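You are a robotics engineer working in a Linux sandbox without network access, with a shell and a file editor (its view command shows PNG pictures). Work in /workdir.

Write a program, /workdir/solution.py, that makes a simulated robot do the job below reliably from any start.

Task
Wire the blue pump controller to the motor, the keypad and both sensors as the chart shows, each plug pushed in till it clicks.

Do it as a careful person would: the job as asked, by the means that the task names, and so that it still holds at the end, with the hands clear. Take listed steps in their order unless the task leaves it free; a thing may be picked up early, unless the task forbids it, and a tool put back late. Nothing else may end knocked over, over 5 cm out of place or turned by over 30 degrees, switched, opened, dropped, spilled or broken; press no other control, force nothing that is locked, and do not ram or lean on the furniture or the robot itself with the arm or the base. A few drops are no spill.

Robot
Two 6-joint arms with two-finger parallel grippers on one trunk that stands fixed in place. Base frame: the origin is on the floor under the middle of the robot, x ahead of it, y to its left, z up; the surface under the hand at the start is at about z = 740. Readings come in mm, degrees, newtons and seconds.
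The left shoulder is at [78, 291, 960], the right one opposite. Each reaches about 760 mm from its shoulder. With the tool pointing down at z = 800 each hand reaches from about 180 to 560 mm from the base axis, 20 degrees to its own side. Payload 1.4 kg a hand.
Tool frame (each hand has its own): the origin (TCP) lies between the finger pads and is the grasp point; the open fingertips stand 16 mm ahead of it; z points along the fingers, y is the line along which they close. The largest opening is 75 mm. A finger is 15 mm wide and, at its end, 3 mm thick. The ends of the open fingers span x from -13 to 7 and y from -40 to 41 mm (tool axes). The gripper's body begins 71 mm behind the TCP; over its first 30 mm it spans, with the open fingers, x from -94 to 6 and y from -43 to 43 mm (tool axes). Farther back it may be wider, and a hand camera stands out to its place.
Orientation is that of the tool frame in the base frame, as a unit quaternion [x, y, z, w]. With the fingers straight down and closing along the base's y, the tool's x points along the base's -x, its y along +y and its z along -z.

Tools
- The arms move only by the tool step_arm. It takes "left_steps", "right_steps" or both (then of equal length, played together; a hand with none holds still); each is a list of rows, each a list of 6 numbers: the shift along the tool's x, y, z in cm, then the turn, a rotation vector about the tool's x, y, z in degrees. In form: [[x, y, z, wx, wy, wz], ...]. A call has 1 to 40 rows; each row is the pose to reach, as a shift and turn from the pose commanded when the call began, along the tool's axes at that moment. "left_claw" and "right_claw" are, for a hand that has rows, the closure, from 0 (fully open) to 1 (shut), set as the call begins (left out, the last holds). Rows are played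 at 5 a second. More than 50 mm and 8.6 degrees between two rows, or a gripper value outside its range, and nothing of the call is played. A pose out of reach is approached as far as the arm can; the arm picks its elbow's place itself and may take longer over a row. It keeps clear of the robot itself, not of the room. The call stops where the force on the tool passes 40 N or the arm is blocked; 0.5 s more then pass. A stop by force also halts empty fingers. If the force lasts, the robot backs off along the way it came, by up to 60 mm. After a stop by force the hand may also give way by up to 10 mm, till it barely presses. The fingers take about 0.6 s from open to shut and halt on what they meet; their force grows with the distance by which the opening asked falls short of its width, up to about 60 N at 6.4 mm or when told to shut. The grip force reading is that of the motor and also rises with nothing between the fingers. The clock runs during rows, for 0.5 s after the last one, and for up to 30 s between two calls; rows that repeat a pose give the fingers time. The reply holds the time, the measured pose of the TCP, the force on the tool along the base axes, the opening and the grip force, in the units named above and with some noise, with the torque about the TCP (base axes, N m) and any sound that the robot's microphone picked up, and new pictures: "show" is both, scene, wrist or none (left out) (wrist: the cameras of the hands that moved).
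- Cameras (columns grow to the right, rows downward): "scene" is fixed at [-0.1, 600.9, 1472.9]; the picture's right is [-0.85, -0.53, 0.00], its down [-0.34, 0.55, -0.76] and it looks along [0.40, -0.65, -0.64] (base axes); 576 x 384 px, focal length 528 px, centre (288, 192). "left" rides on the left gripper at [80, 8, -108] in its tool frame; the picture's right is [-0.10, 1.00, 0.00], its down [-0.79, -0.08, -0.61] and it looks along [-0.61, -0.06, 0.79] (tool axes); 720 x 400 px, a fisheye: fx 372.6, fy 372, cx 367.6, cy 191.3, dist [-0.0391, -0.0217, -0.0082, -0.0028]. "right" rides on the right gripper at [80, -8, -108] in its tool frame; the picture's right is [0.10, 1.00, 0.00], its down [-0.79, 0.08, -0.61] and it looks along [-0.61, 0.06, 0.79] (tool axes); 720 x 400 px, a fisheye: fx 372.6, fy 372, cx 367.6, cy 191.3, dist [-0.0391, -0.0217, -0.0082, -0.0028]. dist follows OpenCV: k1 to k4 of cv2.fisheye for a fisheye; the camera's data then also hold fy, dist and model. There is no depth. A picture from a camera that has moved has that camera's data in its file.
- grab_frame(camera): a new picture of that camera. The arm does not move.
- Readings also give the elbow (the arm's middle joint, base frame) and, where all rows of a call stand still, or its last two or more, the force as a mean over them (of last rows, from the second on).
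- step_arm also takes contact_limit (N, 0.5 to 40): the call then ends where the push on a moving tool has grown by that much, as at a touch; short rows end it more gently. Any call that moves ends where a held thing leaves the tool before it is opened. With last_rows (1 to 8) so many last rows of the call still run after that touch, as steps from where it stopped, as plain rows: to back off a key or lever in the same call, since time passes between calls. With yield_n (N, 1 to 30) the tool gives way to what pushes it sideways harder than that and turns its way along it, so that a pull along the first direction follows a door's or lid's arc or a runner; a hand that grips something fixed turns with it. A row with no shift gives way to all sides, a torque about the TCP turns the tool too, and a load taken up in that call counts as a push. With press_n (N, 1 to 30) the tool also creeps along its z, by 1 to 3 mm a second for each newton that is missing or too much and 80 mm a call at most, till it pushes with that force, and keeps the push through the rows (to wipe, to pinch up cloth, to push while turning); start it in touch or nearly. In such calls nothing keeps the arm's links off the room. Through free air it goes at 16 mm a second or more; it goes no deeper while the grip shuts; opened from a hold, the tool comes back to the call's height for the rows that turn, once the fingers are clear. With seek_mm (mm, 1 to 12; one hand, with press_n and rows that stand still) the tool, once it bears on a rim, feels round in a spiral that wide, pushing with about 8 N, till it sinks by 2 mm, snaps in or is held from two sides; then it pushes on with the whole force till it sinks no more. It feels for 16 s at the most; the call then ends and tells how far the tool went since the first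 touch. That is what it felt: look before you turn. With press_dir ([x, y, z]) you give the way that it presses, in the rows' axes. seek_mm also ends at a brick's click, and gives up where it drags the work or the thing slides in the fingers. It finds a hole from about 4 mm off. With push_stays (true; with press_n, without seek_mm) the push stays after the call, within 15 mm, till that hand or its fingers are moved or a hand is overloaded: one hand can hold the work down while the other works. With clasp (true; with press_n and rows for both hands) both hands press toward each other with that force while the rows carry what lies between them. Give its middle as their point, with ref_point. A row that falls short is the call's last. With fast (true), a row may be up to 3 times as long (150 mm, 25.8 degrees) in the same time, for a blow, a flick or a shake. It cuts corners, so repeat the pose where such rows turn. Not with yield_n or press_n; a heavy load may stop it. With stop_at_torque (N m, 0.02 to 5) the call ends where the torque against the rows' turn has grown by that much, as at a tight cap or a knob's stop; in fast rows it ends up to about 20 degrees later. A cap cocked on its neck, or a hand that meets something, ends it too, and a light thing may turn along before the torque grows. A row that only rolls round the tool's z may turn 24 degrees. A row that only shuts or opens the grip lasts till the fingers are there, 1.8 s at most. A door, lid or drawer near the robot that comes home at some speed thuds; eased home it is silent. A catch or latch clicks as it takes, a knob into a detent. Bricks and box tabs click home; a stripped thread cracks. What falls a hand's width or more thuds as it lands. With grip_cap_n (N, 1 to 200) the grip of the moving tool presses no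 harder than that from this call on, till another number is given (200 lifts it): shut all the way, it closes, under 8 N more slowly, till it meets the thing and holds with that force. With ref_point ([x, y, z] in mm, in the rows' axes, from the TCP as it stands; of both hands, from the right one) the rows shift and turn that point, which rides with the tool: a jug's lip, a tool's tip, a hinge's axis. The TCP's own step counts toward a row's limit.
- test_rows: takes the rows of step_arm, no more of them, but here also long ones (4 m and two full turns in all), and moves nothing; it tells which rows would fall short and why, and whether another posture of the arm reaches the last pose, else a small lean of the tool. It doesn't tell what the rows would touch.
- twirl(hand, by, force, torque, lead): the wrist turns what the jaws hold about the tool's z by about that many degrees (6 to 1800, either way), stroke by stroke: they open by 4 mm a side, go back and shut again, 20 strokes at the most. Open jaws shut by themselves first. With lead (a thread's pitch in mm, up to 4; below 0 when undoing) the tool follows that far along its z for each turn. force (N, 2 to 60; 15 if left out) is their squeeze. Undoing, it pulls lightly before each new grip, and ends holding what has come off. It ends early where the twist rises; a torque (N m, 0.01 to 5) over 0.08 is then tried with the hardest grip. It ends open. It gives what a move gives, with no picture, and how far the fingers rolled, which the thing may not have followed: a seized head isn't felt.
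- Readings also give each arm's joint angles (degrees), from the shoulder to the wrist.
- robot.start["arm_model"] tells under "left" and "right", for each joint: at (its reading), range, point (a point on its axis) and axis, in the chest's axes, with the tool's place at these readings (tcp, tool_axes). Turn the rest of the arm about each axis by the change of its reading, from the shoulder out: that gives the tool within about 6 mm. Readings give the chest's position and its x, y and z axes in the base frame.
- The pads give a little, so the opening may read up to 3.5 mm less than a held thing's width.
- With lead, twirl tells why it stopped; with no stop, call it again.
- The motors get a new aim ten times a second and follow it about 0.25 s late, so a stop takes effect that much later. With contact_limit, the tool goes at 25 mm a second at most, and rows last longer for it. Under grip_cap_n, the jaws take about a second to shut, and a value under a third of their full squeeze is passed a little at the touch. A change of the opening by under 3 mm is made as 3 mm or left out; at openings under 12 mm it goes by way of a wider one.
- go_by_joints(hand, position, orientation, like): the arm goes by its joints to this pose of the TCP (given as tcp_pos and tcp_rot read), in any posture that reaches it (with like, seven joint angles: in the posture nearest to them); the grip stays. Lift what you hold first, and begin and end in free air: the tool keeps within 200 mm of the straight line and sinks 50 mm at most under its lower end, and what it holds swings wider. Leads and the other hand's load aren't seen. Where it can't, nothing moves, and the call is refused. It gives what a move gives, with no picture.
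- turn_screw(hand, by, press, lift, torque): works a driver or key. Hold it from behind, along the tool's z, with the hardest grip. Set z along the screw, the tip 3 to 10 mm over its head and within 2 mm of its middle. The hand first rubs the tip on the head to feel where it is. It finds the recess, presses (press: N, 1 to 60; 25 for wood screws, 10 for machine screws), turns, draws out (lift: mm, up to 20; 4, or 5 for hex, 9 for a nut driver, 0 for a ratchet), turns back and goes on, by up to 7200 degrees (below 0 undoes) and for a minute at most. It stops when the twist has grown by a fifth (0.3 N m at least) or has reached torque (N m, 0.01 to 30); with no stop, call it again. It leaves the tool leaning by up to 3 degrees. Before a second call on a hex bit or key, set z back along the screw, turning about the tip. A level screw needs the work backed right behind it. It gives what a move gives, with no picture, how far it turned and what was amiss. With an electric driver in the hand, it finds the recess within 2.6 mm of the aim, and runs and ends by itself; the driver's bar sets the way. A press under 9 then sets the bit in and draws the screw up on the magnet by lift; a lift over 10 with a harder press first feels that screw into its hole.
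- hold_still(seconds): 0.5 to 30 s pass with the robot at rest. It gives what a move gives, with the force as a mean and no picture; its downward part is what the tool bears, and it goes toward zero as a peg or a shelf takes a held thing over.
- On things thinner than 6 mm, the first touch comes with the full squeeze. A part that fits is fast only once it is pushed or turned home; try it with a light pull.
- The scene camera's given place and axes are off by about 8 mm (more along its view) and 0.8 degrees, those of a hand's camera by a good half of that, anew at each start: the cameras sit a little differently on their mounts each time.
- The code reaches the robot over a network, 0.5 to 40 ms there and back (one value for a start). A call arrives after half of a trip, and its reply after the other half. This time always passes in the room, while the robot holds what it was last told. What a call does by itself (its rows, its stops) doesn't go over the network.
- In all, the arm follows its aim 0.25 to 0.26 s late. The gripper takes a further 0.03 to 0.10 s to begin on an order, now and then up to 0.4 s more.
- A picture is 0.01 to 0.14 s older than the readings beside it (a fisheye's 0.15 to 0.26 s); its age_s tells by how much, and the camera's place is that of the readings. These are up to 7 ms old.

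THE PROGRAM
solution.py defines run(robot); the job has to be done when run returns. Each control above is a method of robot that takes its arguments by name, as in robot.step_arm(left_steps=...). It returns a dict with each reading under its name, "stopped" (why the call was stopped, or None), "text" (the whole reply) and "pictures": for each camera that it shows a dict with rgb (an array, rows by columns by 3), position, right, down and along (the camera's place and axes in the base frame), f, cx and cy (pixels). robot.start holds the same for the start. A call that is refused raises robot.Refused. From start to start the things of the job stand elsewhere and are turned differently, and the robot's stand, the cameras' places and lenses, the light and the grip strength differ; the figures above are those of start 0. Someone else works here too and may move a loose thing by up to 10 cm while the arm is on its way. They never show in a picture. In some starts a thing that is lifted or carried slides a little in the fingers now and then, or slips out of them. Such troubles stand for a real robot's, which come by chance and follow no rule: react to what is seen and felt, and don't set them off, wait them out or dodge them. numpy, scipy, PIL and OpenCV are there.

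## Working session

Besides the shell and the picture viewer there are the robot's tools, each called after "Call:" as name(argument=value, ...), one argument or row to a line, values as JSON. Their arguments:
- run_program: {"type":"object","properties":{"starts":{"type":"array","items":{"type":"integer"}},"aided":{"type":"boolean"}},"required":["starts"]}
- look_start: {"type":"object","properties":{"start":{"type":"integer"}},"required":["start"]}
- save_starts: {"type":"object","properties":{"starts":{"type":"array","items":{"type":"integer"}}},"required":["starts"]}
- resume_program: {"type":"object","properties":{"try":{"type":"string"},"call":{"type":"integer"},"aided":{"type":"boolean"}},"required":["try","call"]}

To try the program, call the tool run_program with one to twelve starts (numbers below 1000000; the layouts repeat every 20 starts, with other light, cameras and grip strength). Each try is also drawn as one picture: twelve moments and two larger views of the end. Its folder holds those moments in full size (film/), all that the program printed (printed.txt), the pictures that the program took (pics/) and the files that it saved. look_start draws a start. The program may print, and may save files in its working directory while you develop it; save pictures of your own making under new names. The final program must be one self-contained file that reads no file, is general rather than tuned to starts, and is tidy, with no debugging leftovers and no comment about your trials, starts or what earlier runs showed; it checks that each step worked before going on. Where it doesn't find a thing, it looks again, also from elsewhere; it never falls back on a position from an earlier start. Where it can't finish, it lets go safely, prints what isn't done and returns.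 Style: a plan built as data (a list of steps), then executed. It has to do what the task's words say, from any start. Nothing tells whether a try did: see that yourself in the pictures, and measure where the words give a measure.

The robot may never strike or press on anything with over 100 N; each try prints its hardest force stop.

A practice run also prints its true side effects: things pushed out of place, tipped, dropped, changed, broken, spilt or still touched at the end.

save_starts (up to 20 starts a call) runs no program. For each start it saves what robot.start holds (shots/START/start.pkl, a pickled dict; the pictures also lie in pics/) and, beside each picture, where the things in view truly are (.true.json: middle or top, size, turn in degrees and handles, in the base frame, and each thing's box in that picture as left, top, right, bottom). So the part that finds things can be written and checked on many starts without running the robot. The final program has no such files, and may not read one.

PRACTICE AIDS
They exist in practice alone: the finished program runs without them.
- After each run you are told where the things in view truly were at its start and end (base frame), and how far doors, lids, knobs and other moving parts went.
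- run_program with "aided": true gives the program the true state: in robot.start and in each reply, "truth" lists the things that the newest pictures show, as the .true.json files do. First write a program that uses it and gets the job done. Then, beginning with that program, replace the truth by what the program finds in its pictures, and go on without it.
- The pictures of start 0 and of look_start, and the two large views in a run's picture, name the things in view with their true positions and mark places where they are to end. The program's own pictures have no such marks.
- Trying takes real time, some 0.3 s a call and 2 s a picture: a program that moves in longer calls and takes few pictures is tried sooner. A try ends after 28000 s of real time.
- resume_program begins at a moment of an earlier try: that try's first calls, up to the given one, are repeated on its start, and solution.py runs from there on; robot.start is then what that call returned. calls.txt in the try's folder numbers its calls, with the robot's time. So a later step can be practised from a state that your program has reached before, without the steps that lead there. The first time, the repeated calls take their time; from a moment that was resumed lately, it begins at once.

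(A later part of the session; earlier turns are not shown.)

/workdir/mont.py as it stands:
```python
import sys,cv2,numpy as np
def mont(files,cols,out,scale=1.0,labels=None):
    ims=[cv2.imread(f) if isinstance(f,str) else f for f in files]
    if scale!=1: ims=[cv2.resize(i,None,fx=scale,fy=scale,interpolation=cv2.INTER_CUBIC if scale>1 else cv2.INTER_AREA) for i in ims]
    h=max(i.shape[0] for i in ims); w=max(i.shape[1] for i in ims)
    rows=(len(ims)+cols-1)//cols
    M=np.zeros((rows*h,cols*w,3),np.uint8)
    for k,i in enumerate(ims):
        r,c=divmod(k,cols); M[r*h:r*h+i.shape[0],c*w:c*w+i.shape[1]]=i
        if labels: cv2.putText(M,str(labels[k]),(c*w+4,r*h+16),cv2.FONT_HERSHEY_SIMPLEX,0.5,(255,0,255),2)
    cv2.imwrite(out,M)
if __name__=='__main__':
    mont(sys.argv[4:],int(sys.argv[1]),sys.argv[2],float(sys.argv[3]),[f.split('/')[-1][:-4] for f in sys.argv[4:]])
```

```bash
cd /workdir; P=runs/002_start0/pics; python3 mont.py 2 tmp/a.png 1 $P/00[23567]_left.png $P/009_left.png $P/010_left.png $P/011_left.png; python3 mont.py 2 tmp/b.png 1 $P/01[3-8]_left.png $P/02[2356]_right.png; grep "err" runs/002_start0/printed.txt | head -10
```

```text
right [330, -250, 950] err [-0.2  0.  -0.2] [-0.46  0.11  0.  ] [0.8, 0.2, 0.7] None 2.0 [9.3, 10.4, 0.0, 100.1, 69.6, 90.4, 9.3] 2.12
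left [420, 60, 900] err [-3.3  2.3  2.7] [ 0.25  0.3  -0.07] [-1.4, 1.0, -1.6] None 4.3 [34.9, 29.0, 0.0, 85.1, 49.6, 101.3, 33.1] 4.26
left [450, 60, 830] err [ 0.5 -1.8  8.1] [-0.67 -0.38  0.29] [-1.1, 1.2, 0.7] None 5.9 [34.9, 32.4, 0.0, 97.8, 23.8, 106.4, 31.5] 3.29
left [470, 60, 800] err [ 0.6 -2.9  6.9] [-0.76 -0.17  0.12] [0.0, 1.3, 1.0] None 7.2 [34.5, 36.7, 0.0, 100.6, 12.3, 108.4, 29.8] 2.89
left [470, 20, 800] err [0.6 0.7 3.1] [-0.55 -0.28 -0.17] [-0.2, 0.5, -0.1] None 8.6 [38.4, 41.3, 0.0, 93.4, 16.0, 110.5, 32.9] 2.91
left [470, 200, 800] err [-2.1  1.2 -3.9] [0.22 0.81 0.43] [-0.5, -1.0, -0.1] None 10.9 [15.9, 27.5, 0.0, 119.9, -0.4, 99.3, 13.5] 4.0
left [470, 320, 800] err [-2.3  0.1 -3.4] [0.08 0.81 0.51] [0.4, 1.1, -0.7] None 12.8 [-3.2, 25.1, 0.0, 123.8, -3.1, 88.5, -2.3] 3.95
left [420, 184, 850] err [ 0.7  1.4 -1.4] [-0.09 -0.15 -0.13] [-0.6, 0.4, -0.6] None 15.0 [18.3, 21.2, 0.0, 110.1, 29.6, 96.1, 17.2] 3.96
left [422, 180, 800] err [0.3 0.5 2.4] [-0.38 -0.28  0.55] [-0.6, 0.5, 0.4] None 18.8 [23.7, 38.2, 0.0, 95.1, 46.3, 89.8, -55.8] 5.75
left [422, 180, 790] err [-1.3  0.8 -3. ] [0.59 0.78 0.39] [0.6, -0.3, -0.9] None 20.7 [14.3, 31.4, 0.0, 110.5, 28.0, 67.8, -63.2] 3.76
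```

View /workdir/tmp/a.png

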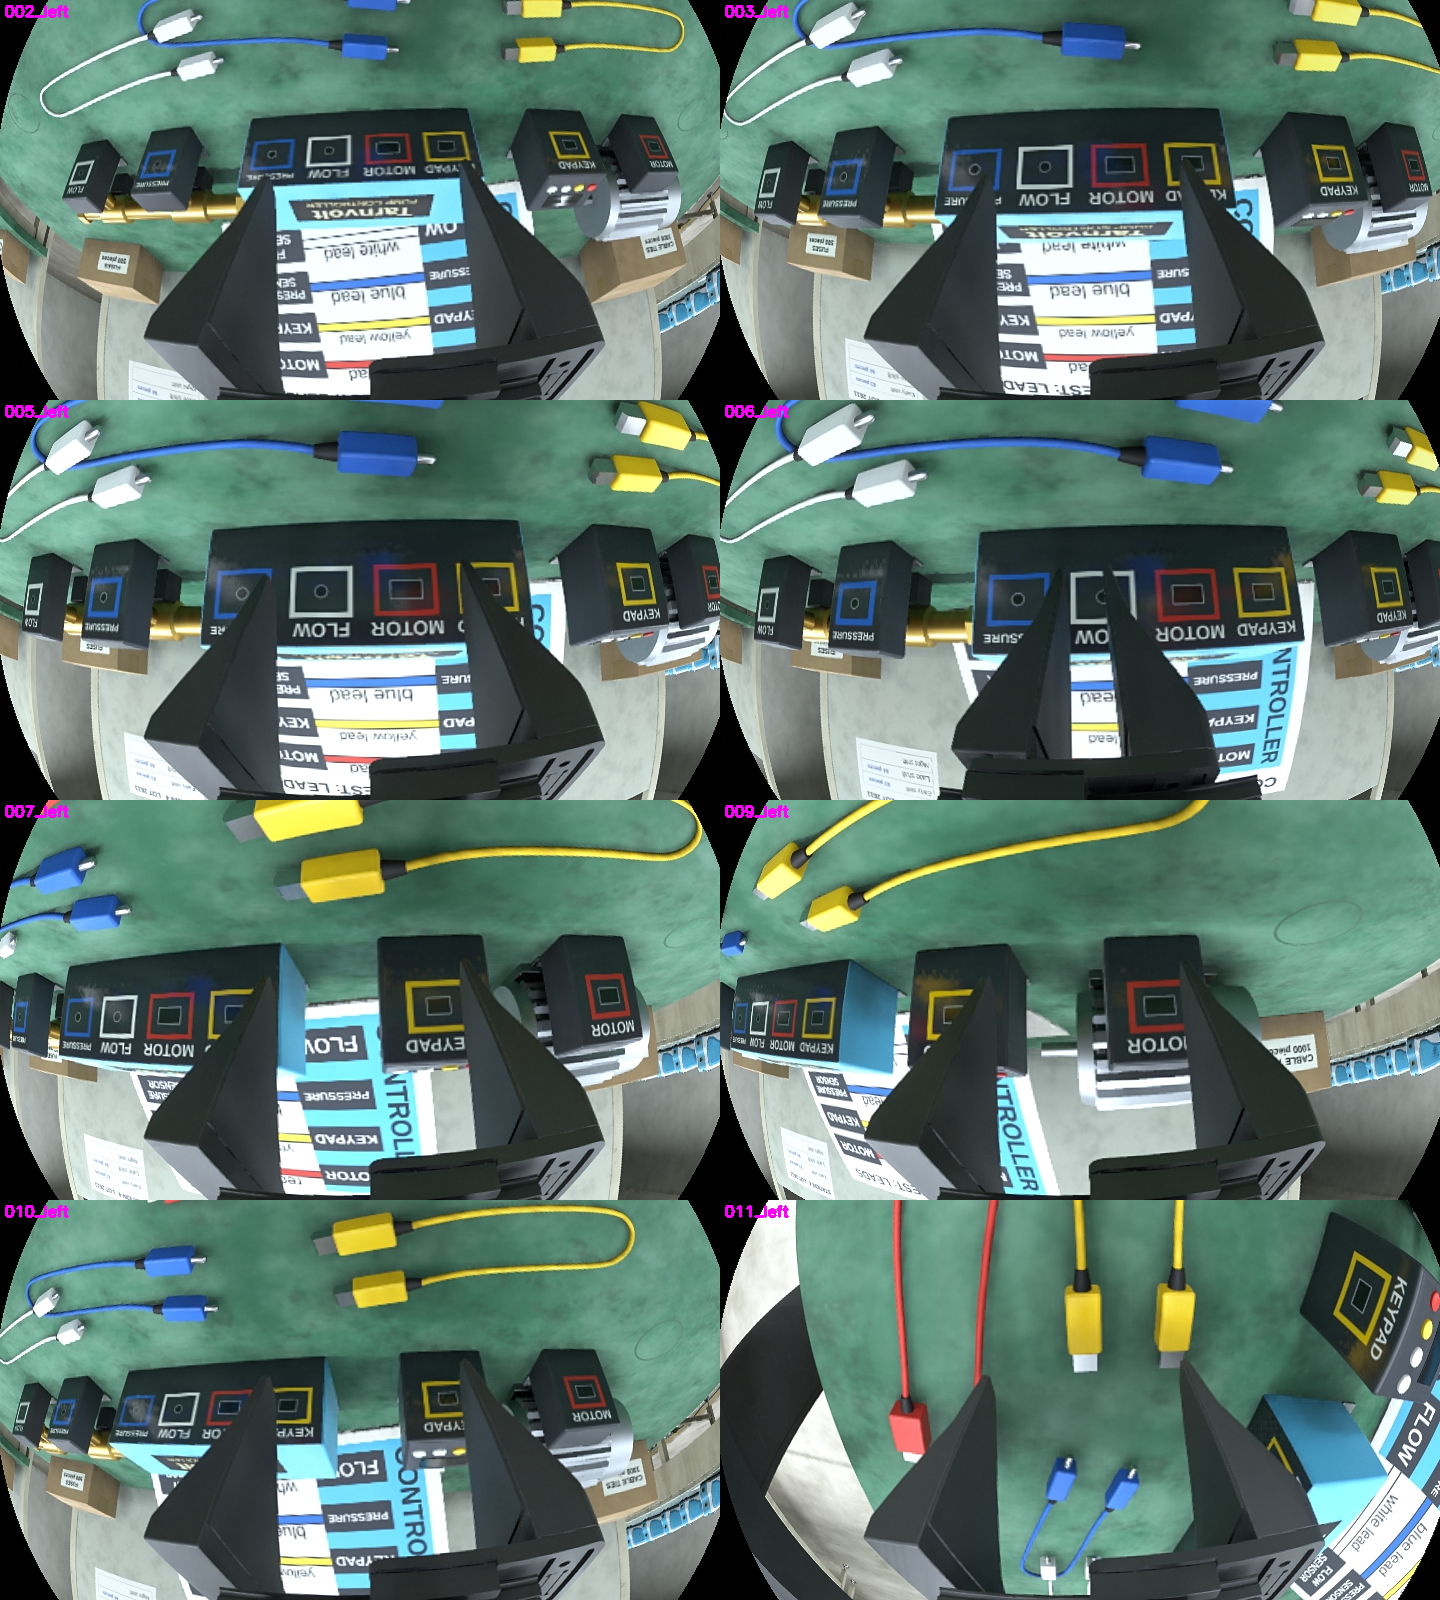

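View /workdir/tmp/b.png

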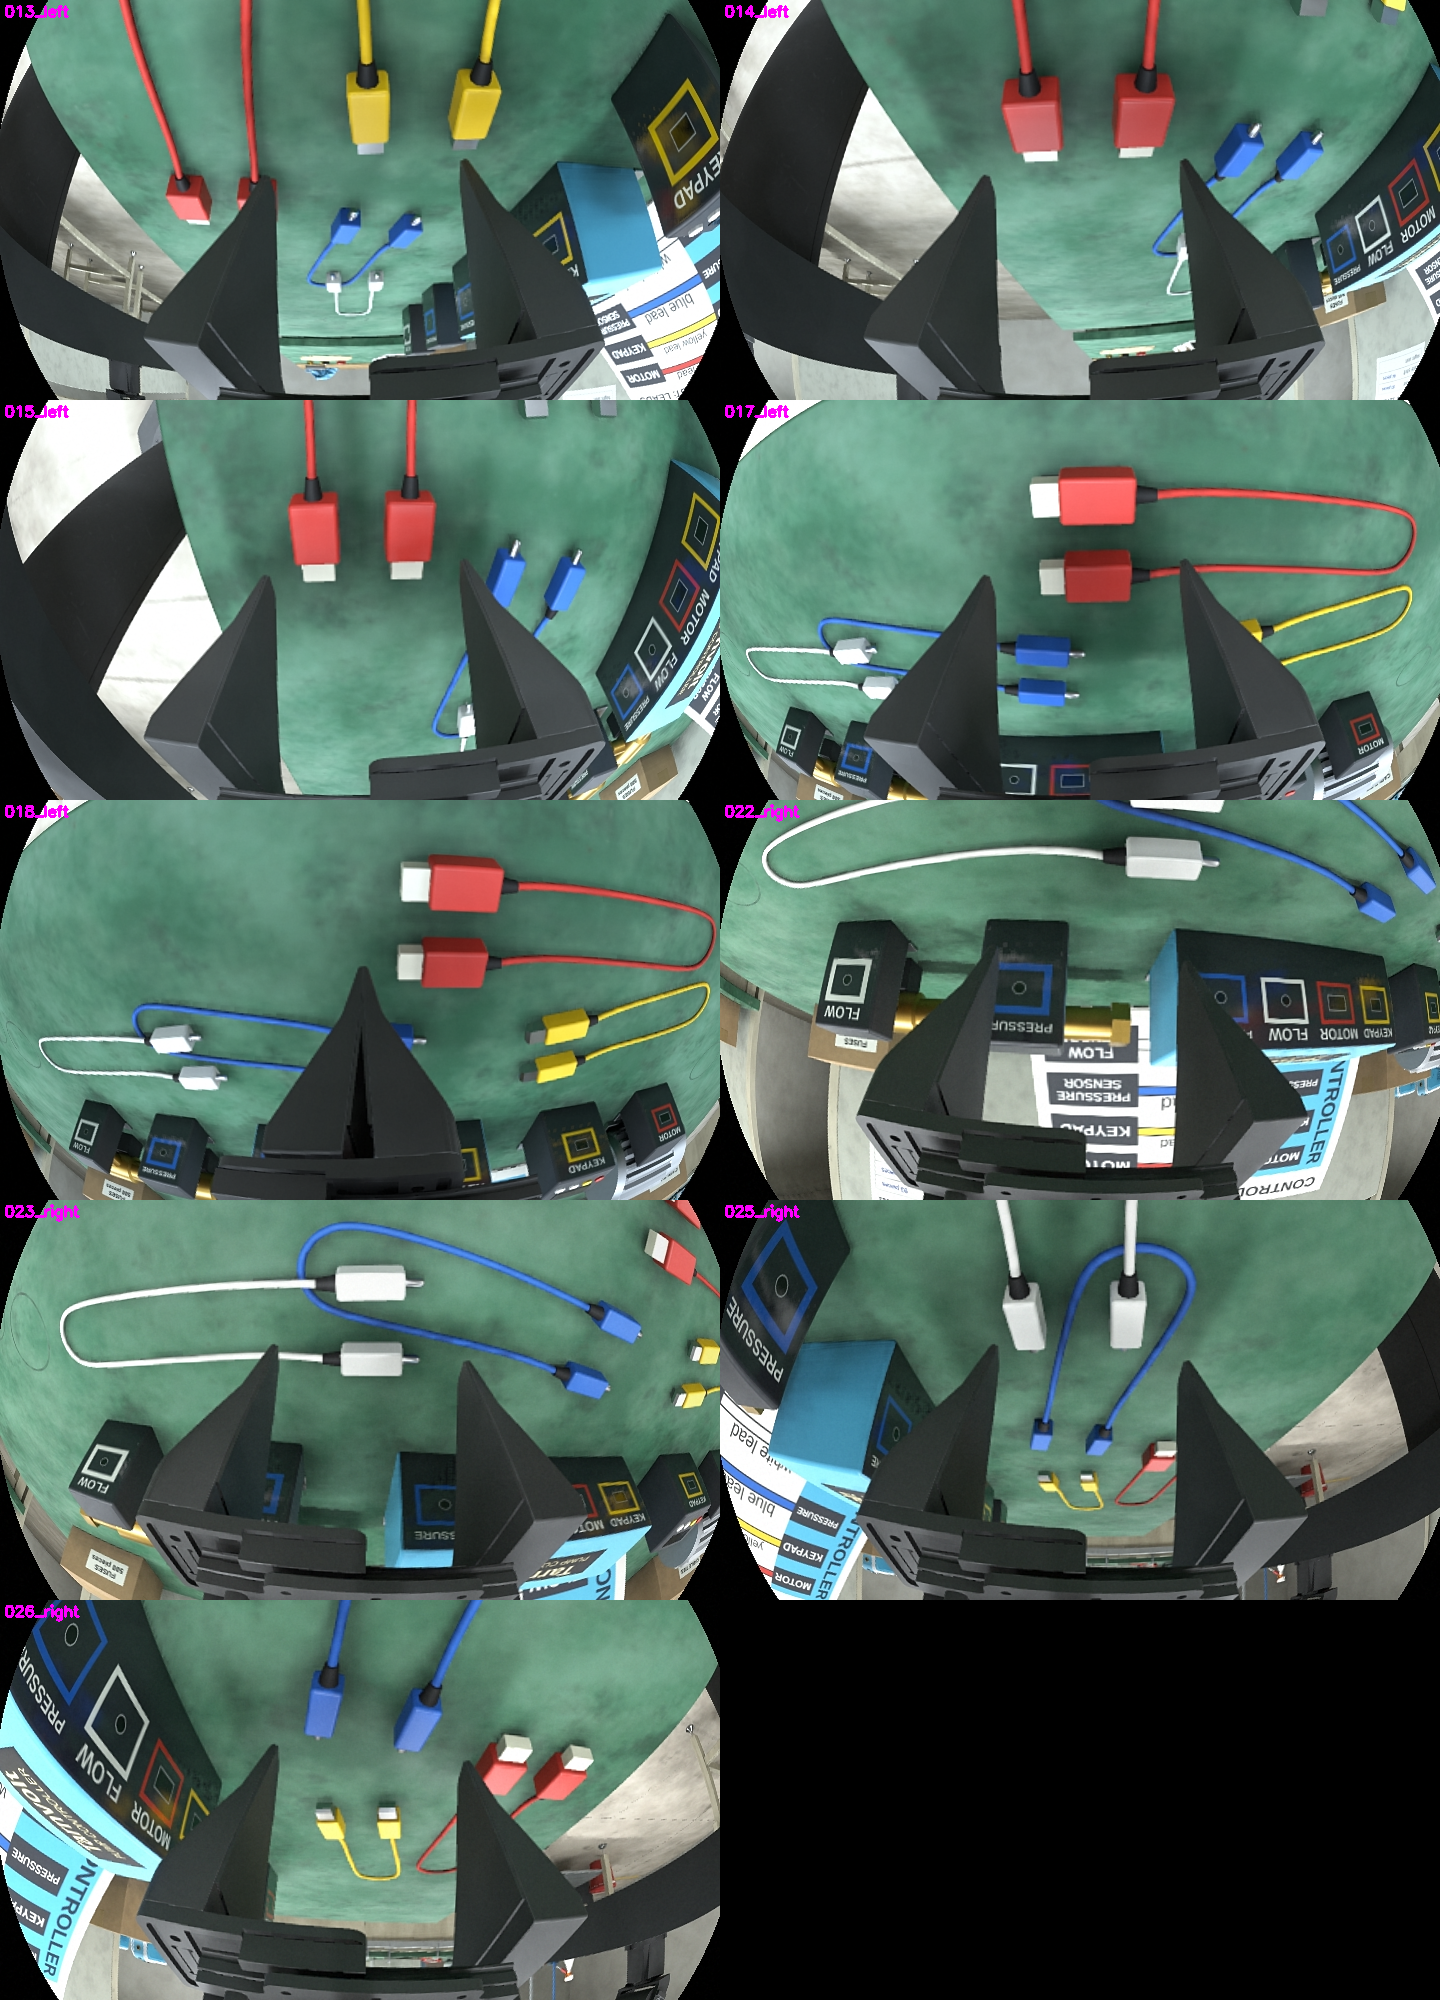

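```bash
cd /workdir; cat > solution.py <<'E'
import numpy as np, pickle, os, sys, time
from scipy.spatial.transform import Rotation as Rot
def toolR(yaw,tilt):
    R0=np.array([[-1,0,0],[0,1,0],[0,0,-1.]])
    return Rot.from_euler('z',yaw,degrees=True).as_matrix()@Rot.from_euler('y',-tilt,degrees=True).as_matrix()@R0
def run(robot):
    s=robot.start
    cmd={h:(np.array(s[h+'_tcp_pos']),Rot.from_quat(s[h+'_tcp_rot']).as_matrix()) for h in ('left','right')}
    log=[s]
    def move(h,p,R,show='wrist',**k):
        p0,R0=cmd[h]; d=R0.T@(np.array(p)-p0); w=Rot.from_matrix(R0.T@R).as_rotvec(degrees=True)
        n=int(max(np.linalg.norm(d)/30,np.linalg.norm(w)/6))+1
        rows=[list(d*i/n/10)+list(w*i/n) for i in range(1,n+1)]
        rows+=[rows[-1]]*2
        r=robot.step_arm(**{h+'_steps':rows},show=show,**k)
        cmd[h]=(np.array(p,float),R)
        Rm=Rot.from_quat(r[h+'_tcp_rot']).as_matrix()
        r['cmd']=(h,p,R)
        if r['stopped']: print(h,p,r['stopped'])
        log.append(r)
        return r
    move('right',[330,-250,950],toolR(0,0),show='none')
    # close views of the sockets
    move('left',[450,60,860],toolR(0,35),show='none')
    for p,y,t in [([505,60,815],0,35),([505,20,815],0,35),([500,90,815],0,35),([500,90,815],-20,35),([500,0,815],20,35),([450,50,800],0,45),([400,50,830],0,40),([350,50,850],0,35),([450,50,850],0,20),([450,50,900],0,5),([480,150,830],-25,30),([480,-50,830],25,30),([500,205,815],0,35),([500,320,815],0,35),([420,250,830],0,35)]:
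        move('left',p,toolR(y,t))
    # side view of the left fingers
    move('left',[400,80,850],toolR(0,0),show='none',left_claw=0.8)
    move('right',[420,-60,880],toolR(90,35))
    move('right',[420,-30,900],toolR(90,50))
    move('left',[400,80,850],toolR(0,35),show='none')
    r=robot.grab_frame(camera='right'); log.append(r); print(r.keys(), r['text'])
    pickle.dump(log,open('log.pkl','wb'))
E
```

```text
(no output)
```

Call:
run_program(
  starts=[0],
)

```text
start 0: the program ran to its end; ended at 42 s after 22 calls; force stops 0; side effects: none; picture: runs/003_start0/film.png
truly, at the start (base frame, mm): red lead middle [351.0, 233.0, 742.0]; red plug middle [323.0, 103.0, 748.0], turned 177.0 degrees; red plug middle [367.0, 101.0, 748.0], turned 177.0 degrees; yellow lead middle [426.0, 293.0, 743.0]; yellow plug middle [422.0, 184.0, 747.0], turned -170.0 degrees; yellow plug middle [465.0, 192.0, 747.0], turned -170.0 degrees; blue lead middle [426.0, -41.0, 743.0]; blue plug middle [421.0, 66.0, 747.0], turned -9.0 degrees; blue plug middle [465.0, 59.0, 747.0], turned -10.0 degrees; white lead middle [455.0, -206.0, 743.0]; white plug middle [421.0, -78.0, 747.0], turned 6.0 degrees; white plug middle [465.0, -74.0, 747.0], turned 5.0 degrees
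truly, at the end (base frame, mm): red lead middle [351.0, 233.0, 742.0]; red plug middle [323.0, 103.0, 748.0], turned 177.0 degrees; red plug middle [367.0, 101.0, 748.0], turned 177.0 degrees; yellow lead middle [426.0, 293.0, 743.0]; yellow plug middle [422.0, 184.0, 747.0], turned -170.0 degrees; yellow plug middle [465.0, 192.0, 747.0], turned -170.0 degrees; blue lead middle [426.0, -41.0, 743.0]; blue plug middle [421.0, 66.0, 747.0], turned -9.0 degrees; blue plug middle [465.0, 59.0, 747.0], turned -10.0 degrees; white lead middle [455.0, -206.0, 743.0]; white plug middle [421.0, -78.0, 747.0], turned 6.0 degrees; white plug middle [465.0, -74.0, 747.0], turned 5.0 degrees; wiring chart middle [802.0, 62.0, 873.0], turned -78.0 degrees
dict_keys(['stopped', 'text', 'taken', 'pictures']) taken
```

```bash
cd /workdir; python3 -c "
import pickle,cv2,numpy as np
from mont import *
L=pickle.load(open('runs/003_start0/log.pkl','rb'))
P=[(i,c,p) for i,r in enumerate(L) for c,p in r.get('pictures',{}).items()]
print([(i,c) for i,c,p in P])
g=lambda i:[p['rgb'][...,::-1].copy() for j,c,p in P if j==i][0]
a=cv2.resize(g(3)[::-1,::-1][170:330,150:550],None,fx=3.6,fy=3.6,interpolation=cv2.INTER_CUBIC)
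b=np.hstack([g(20)[::-1,::-1],g(len(L)-1)[::-1,::-1]])
cv2.imwrite('tmp/a.png',np.vstack([a,b]))
"; ls runs/003_start0/film
```

```text
[(0, 'scene'), (0, 'right'), (0, 'left'), (3, 'left'), (4, 'left'), (5, 'left'), (6, 'left'), (7, 'left'), (8, 'left'), (9, 'left'), (10, 'left'), (11, 'left'), (12, 'left'), (13, 'left'), (14, 'left'), (15, 'left'), (16, 'left'), (17, 'left'), (19, 'right'), (20, 'right'), (22, 'right')]
00_0s.png
01_6s.png
02_6s.png
03_13s.png
04_19s.png
05_19s.png
06_26s.png
07_26s.png
08_32s.png
09_38s.png
10_38s.png
11_42s.png
```

View /workdir/tmp/a.png

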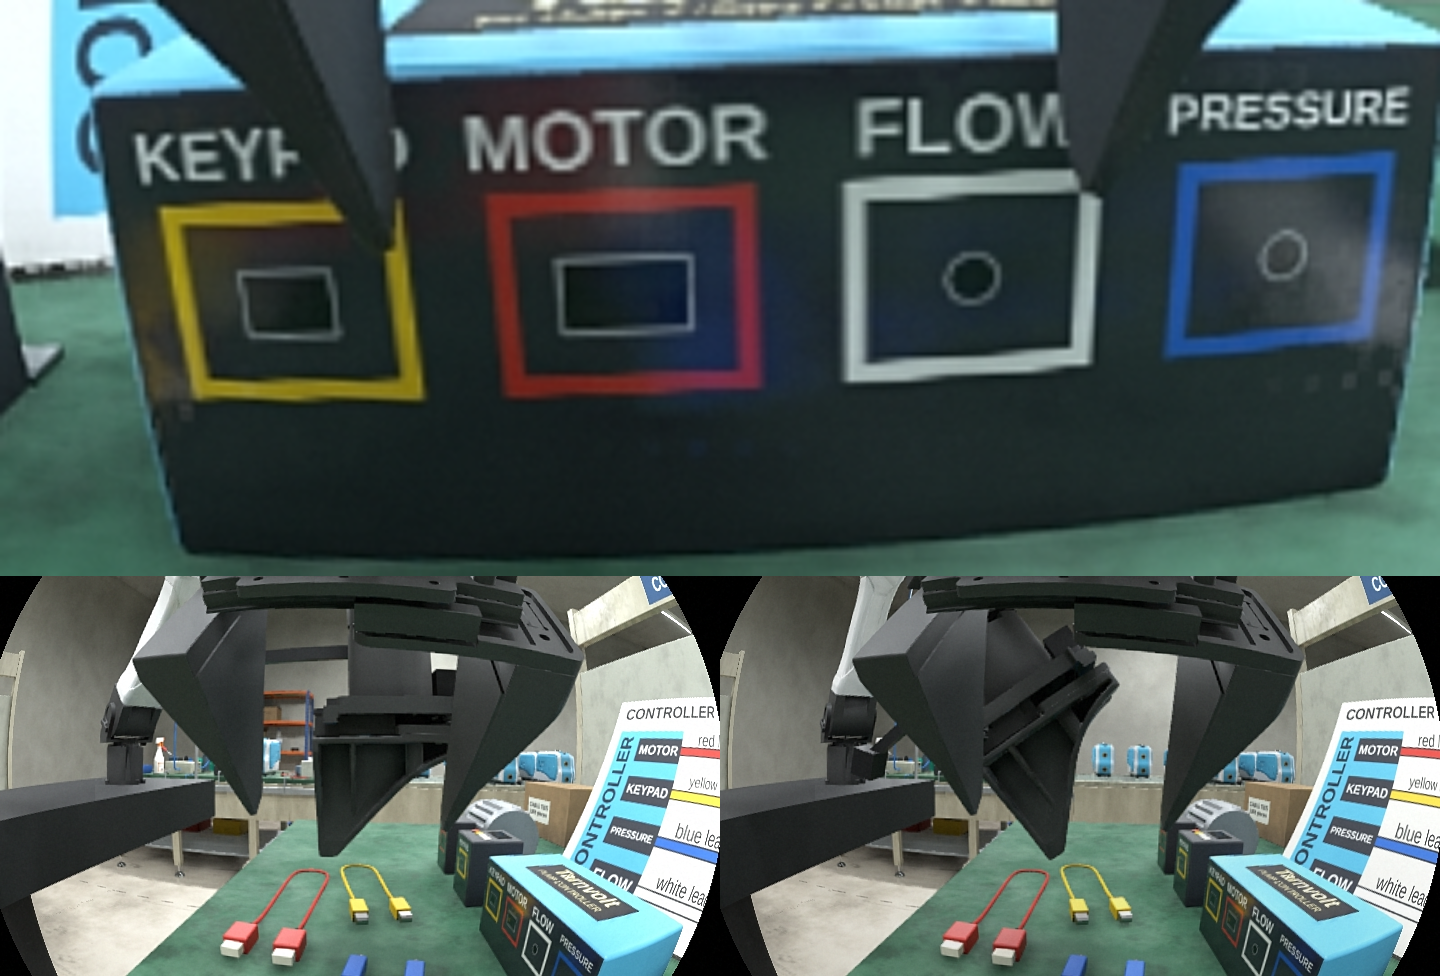

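```bash
cd /workdir; cat > lib0.py <<'E'
import numpy as np, cv2, pickle
from scipy.spatial.transform import Rotation as Rot
from scipy.optimize import least_squares
def pose(R,p):
    T=np.eye(4); T[:3,:3]=R; T[:3,3]=p; return T
def inv(T): return pose(T[:3,:3].T,-T[:3,:3].T@T[:3,3])
def tf(T,P): return np.asarray(P,float)@T[:3,:3].T+T[:3,3]
def ex(v): return pose(Rot.from_rotvec(v[3:6],degrees=True).as_matrix(),v[:3])
def lg(T): return np.r_[T[:3,3],Rot.from_matrix(T[:3,:3]).as_rotvec(degrees=True)]
class Cam:
    def __init__(s,p):
        s.rgb=p['rgb']; R=np.array([p['right'],p['down'],p['along']]).T
        s.T=pose(Rot.from_matrix(R).as_matrix(),p['position']); s.f=np.array([p['f'],p['fy']]); s.c=np.array([p['cx'],p['cy']]); s.k=np.array(p['dist'])
    def pc(s,P):
        r=np.hypot(P[...,0],P[...,1])+1e-9; t=np.arctan2(r,P[...,2]); t2=t*t
        d=t*(1+t2*(s.k[0]+t2*(s.k[1]+t2*(s.k[2]+t2*s.k[3]))))
        return P[...,:2]*(d/r)[...,None]*s.f+s.c
    def proj(s,P,T=None): return s.pc(tf(inv(s.T if T is None else T),P))
    def ray(s,uv):
        m=(np.asarray(uv,float)-s.c)/s.f; d=np.linalg.norm(m,axis=-1)+1e-9
        t=np.linspace(0,1.35,500); t2=t*t
        t=np.interp(d,t*(1+t2*(s.k[0]+t2*(s.k[1]+t2*(s.k[2]+t2*s.k[3])))),t)
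        return np.concatenate([m*(np.sin(t)/d)[...,None],np.cos(t)[...,None]],-1)
    def onz(s,uv,z,T=None):
        T=s.T if T is None else T
        d=s.ray(uv)@T[:3,:3].T
        return T[:3,3]+d*((z-T[2,3])/d[...,2])[...,None]
    def warp(s,P,T=None):
        uv=s.proj(P,T).astype(np.float32)
        return cv2.remap(s.rgb,uv[...,0],uv[...,1],cv2.INTER_CUBIC)
E
cat > t1.py <<'E'
from lib0 import *
from mont import mont
L=pickle.load(open('runs/003_start0/log.pkl','rb'))
ims=[]
for i in (3,4,5,8,9,10,11,12):
    c=Cam(L[i]['pictures']['left'])
    y,z=np.meshgrid(np.arange(170,-70,-1/3),np.arange(830,720,-1/3))
    ims.append(c.warp(np.stack([y*0+555,y,z],-1))[...,::-1].copy())
mont(ims,2,'tmp/a.png')
E
python3 t1.py
```

```text
(no output)
```

View /workdir/tmp/a.png

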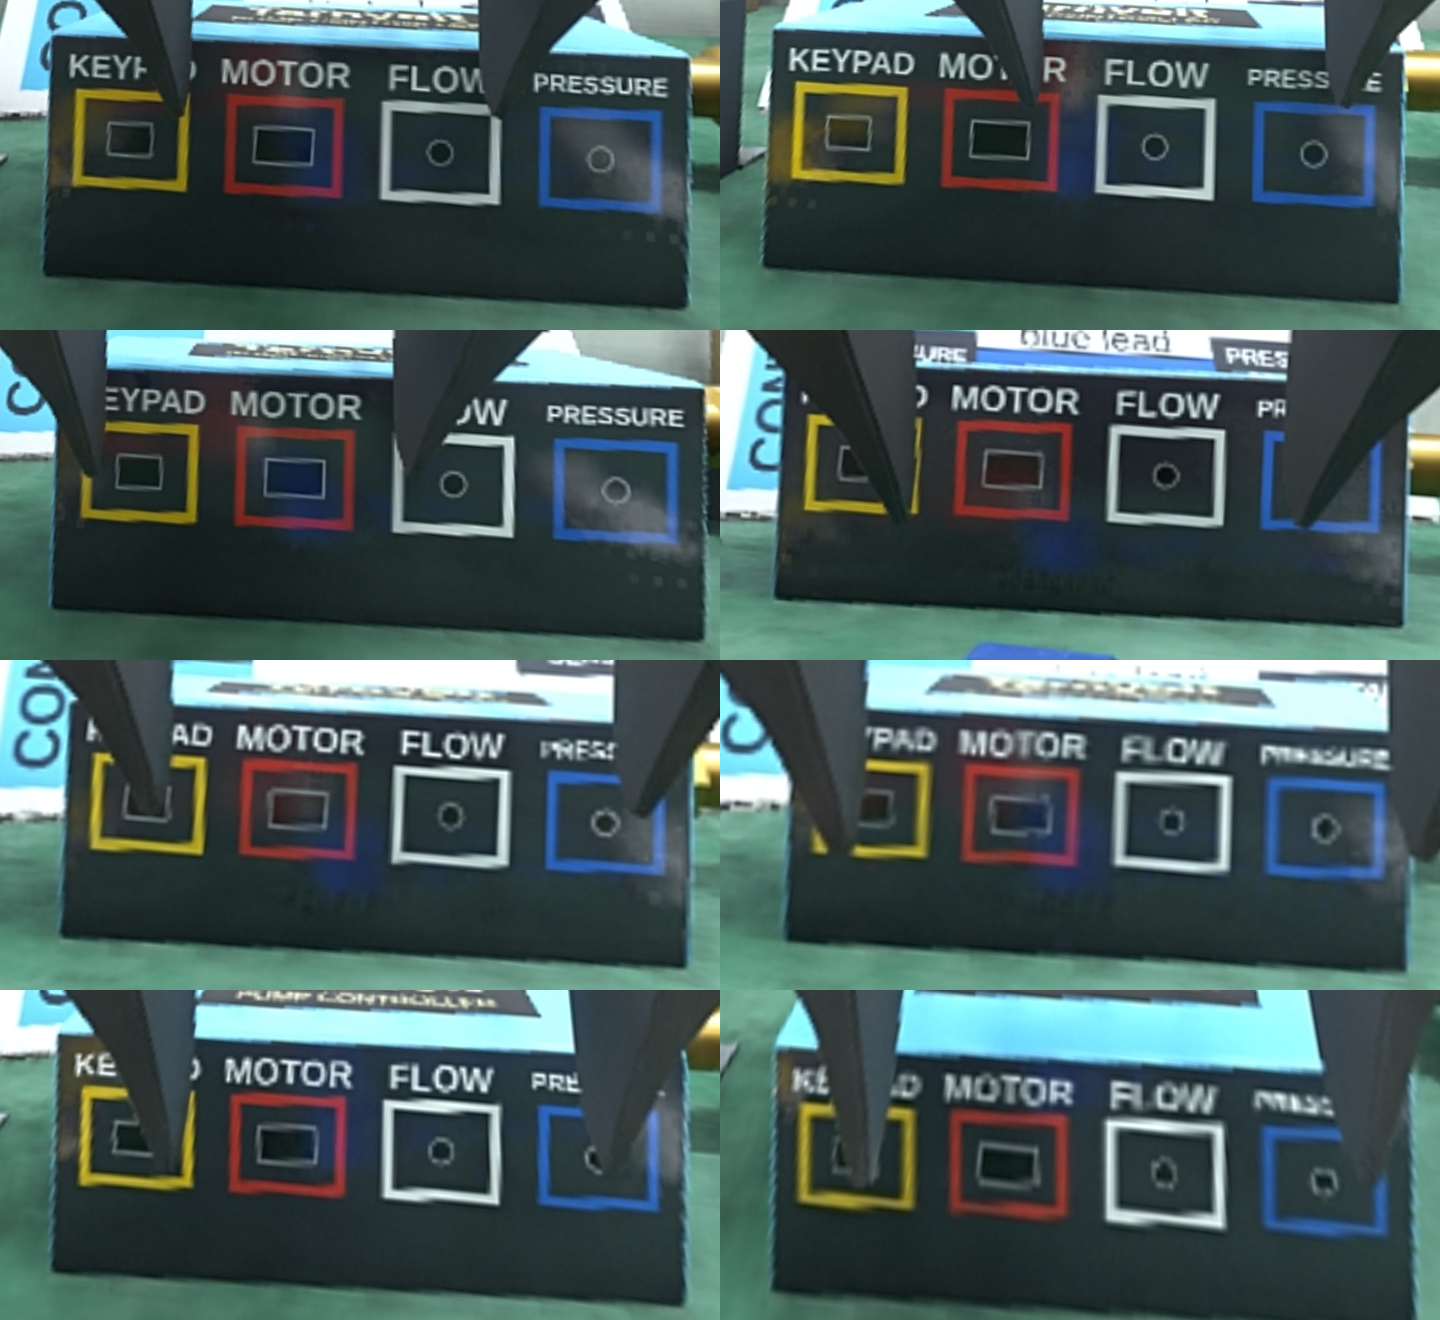

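```bash
cd /workdir; cat > t2.py <<'E'
from lib0 import *
from mont import mont
from scipy.ndimage import map_coordinates, gaussian_filter1d
np.set_printoptions(precision=2,suppress=True,linewidth=160)
L=pickle.load(open('runs/003_start0/log.pkl','rb'))
W=dict(yellow=(.5,.5,0),red=(1,0,0),white=(.33,.33,.33),blue=(0,0,1),green=(0,1,0))
def model(g):
    pitch,w,h,t,fw,zb,zt=g
    P=[];N=[];C=[];D=[]
    def seg(a,b,n,c,k):
        for s in np.linspace(.12,.88,k):
            P.append(np.array(a)*(1-s)+np.array(b)*s);N.append(n);C.append(W[c]);D.append(np.array(b)-np.array(a))
    for i,c in enumerate(['yellow','red','white','blue']):
        y=(1.5-i)*pitch
        for a,b,s in ((w/2,h/2,-1),(w/2-t,h/2-t,1)):
            seg((0,y-a,b),(0,y+a,b),(0,0,s),c,10);seg((0,y-a,-b),(0,y+a,-b),(0,0,-s),c,10)
            seg((0,y+a,-b),(0,y+a,b),(0,s,0),c,8);seg((0,y-a,-b),(0,y-a,b),(0,-s,0),c,8)
    seg((0,-100,zt),(0,100,zt),(0,0,1),'blue',40)
    seg((0,-100,-zb),(0,100,-zb),(0,0,-1),'green',40)
    seg((0,fw,-zb),(0,fw,zt),(0,1,0),'green',15);seg((0,-fw,-zb),(0,-fw,zt),(0,-1,0),'green',15)
    return map(lambda a:np.array(a,float),(P,N,C,D))
def meas(c,T,g,rng):
    P,N,C,D=model(g)
    u=c.proj(P,T); d=c.proj(P+D*.001,T)-u; n=np.stack([-d[:,1],d[:,0]],1); n/=np.linalg.norm(n,axis=1)[:,None]
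    n*=np.sign(((c.proj(P+N*.1,T)-u)*n).sum(1))[:,None]
    s=np.arange(-rng-2,rng+2.01,.25); q=(u[:,None]+n[:,None]*s[:,None]).astype(np.float32)
    pr=(cv2.remap(c.rgb.astype(np.float32),q[...,0],q[...,1],cv2.INTER_CUBIC)*C[:,None]).sum(-1)
    gr=gaussian_filter1d(pr,2.5,axis=1,order=1)[:,8:-8]*4; s=s[8:-8]
    k=gr.argmax(1); ok=(gr.max(1)>8)&(k>0)&(k<len(s)-1)
    k=np.clip(k,1,len(s)-2); i=np.arange(len(k)); a,b,cc=gr[i,k-1],gr[i,k],gr[i,k+1]
    o=s[k]+.25*.5*(a-cc)/(a-2*b+cc-1e-9)
    return u+n*o[:,None],n,ok
ids=list(range(3,15)); cams=[Cam(L[i]['pictures']['left']) for i in ids]
g=np.array([52.6,39,32,3.5,107,44,33.])
O=pose(Rot.from_euler('x',2.2,degrees=True).as_matrix(),[555,47,781])
Ts=[inv(O)@c.T for c in cams]
def fit1(c,T,g,rngs,rot=True):
    for rng in rngs:
        q,n,ok=meas(c,T,g,rng); P=next(model(g))
        f=lambda v:np.r_[((c.proj(P,ex(v)@T)-q)*n).sum(1)[ok],v[3:]*.3,v[:3]*.05]
        T=ex(least_squares(f,np.zeros(6),loss='cauchy',f_scale=max(.4,rng/5)).x)@T
    return T
Ts=[fit1(c,T,g,(9,9,7,5,4,3,2)) for c,T in zip(cams,Ts)]
for it in range(3):
    M=[meas(c,T,g,2.5) for c,T in zip(cams,Ts)]
    def f(v):
        gg=np.r_[g[0],v[:6]]; P=next(model(gg))
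        return np.concatenate([((c.proj(P,ex(v[6+6*i:12+6*i])@T)-q)*n).sum(1)[ok] for i,(c,T,(q,n,ok)) in enumerate(zip(cams,Ts,M))])
    r=least_squares(f,np.r_[g[1:],np.zeros(6*len(cams))],loss='cauchy',f_scale=.4)
    g[1:]=r.x[:6]; Ts=[ex(r.x[6+6*i:12+6*i])@T for i,T in enumerate(Ts)]
    print(g,np.median(abs(r.fun)),len(r.fun))
# scale
A=np.array([T[:3,3] for T in Ts]);B=np.array([c.T[:3,3] for c in cams])
a=A-A.mean(0);b=B-B.mean(0); R=Rot.align_vectors(b,a)[0]; s=(R.apply(a)*b).sum()/(a*a).sum()
print('scale',s,g*s,R.as_rotvec(degrees=True),B.mean(0)-s*R.apply(A.mean(0)))
for i,c,T in zip(ids,cams,Ts):
    T=T.copy();T[:3,3]*=s
    print(i,L[i]['cmd'][1],lg(c.T@inv(T)),np.array(L[i]['left_joint angles']))
pickle.dump((ids,Ts,g),open('tmp/ba.pkl','wb'))
E
time python3 t2.py
```

```text
[ 52.6   39.64  32.95   3.3  107.58  47.28  34.4 ] 0.22173122523038666 4014
[ 52.6   39.65  33.05   3.3  107.54  47.55  34.47] 0.22689154379810184 4109
[ 52.6   39.65  33.05   3.3  107.55  47.55  34.47] 0.22789442524190126 4112
scale 0.95448785591163 [ 50.21  37.85  31.55   3.15 102.65  45.39  32.9 ] [ 0.35  1.39 -1.81] [548.82  47.32 783.25]
3 [505, 60, 815] [548.82  50.24 783.22   1.55   1.72  -2.08] [ 32.   40.    0.   91.7  17.7 108.   27.2]
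4 [505, 20, 815] [549.22  50.3  785.05   1.6    1.65  -2.32] [ 35.9  44.8   0.   82.7  22.2 109.4  30.4]
5 [500, 90, 815] [547.51  47.79 782.82   1.48   1.68  -2.1 ] [ 28.8  38.2   0.   97.   13.7 106.4  24.5]
6 [500, 90, 815] [547.42  45.63 783.47   1.21   0.82  -2.15] [ 26.5  36.7   0.  100.6   8.6  94.1   5.4]
7 [500, 0, 815] [549.11  53.8  786.63   1.52   2.22  -2.37] [ 39.8  52.8   0.   66.5  40.7 119.4  54.2]
8 [450, 50, 800] [551.57  47.17 782.92   2.08   3.52  -1.76] [ 39.6  34.3   0.  113.3  -4.3 117.   30.5]
9 [400, 50, 830] [551.73  45.54 780.03   1.91   2.27  -2.1 ] [ 42.9  24.1   0.  117.    7.1 116.1  35.3]
10 [350, 50, 850] [553.19  44.74 777.96   1.82   1.81  -2.12] [ 47.2  17.3   0.  119.   18.  115.2  41.2]
11 [450, 50, 850] [550.7   48.97 780.59   0.9    1.76  -2.42] [ 34.   38.4   0.   81.7  42.5 101.5  32.4]
12 [450, 50, 900] [548.65  48.43 778.49   0.05   1.8   -2.56] [30.9 52.2  0.  45.6 77.4 92.9 31. ]
13 [480, 150, 830] [544.36  56.76 782.07   0.82   0.38  -2.25] [ 19.1  29.9   0.  105.5  15.5  87.7  -4.7]
14 [480, -50, 830] [540.22  37.34 792.8    2.88  -2.61   0.11] [ 44.2  66.4   0.   35.4  66.4 117.4  66.3]
real	0m8.835s
user	0m11.490s
sys	0m0.164s
```

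```bash
cd /workdir; cat > t1.py <<'E'
from lib0 import *
from mont import mont
L=pickle.load(open('runs/002_start0/log.pkl','rb'))
print([(i,list(r['pictures'])) for i,r in enumerate(L)])
ims=[]
def crop(i,h,x0,y0,w=180,hh=90,k=4):
    a=L[i]['pictures'][h]['rgb'][y0:y0+hh,x0:x0+w][::-1,::-1,::-1]
    return cv2.resize(a,None,fx=k,fy=k,interpolation=cv2.INTER_CUBIC)
ims=[crop(12,'left',290,50),crop(3,'left',290,10),crop(5,'left',260,25),crop(17,'right',290,40)]
L=pickle.load(open('runs/003_start0/log.pkl','rb'))
ims+=[crop(19,'right',330,0),crop(19,'right',420,0)]
mont(ims,2,'tmp/a.png')
mont([L[i]['pictures']['left']['rgb'][::-1,::-1,::-1].copy() for i in (15,16,17,14)],2,'tmp/b.png')
a=cv2.imread('tmp/a.png');b=cv2.imread('tmp/b.png');cv2.imwrite('tmp/a.png',np.vstack([a,b]))
E
python3 t1.py
```

```text
[(0, []), (1, ['left']), (2, ['left']), (3, ['left']), (4, ['left']), (5, ['left']), (6, ['left']), (7, ['left']), (8, ['left']), (9, ['left']), (10, ['left']), (11, ['left']), (12, ['left']), (13, ['left']), (14, ['scene', 'left']), (15, ['right']), (16, ['right']), (17, ['right']), (18, ['right']), (19, ['right'])]
```

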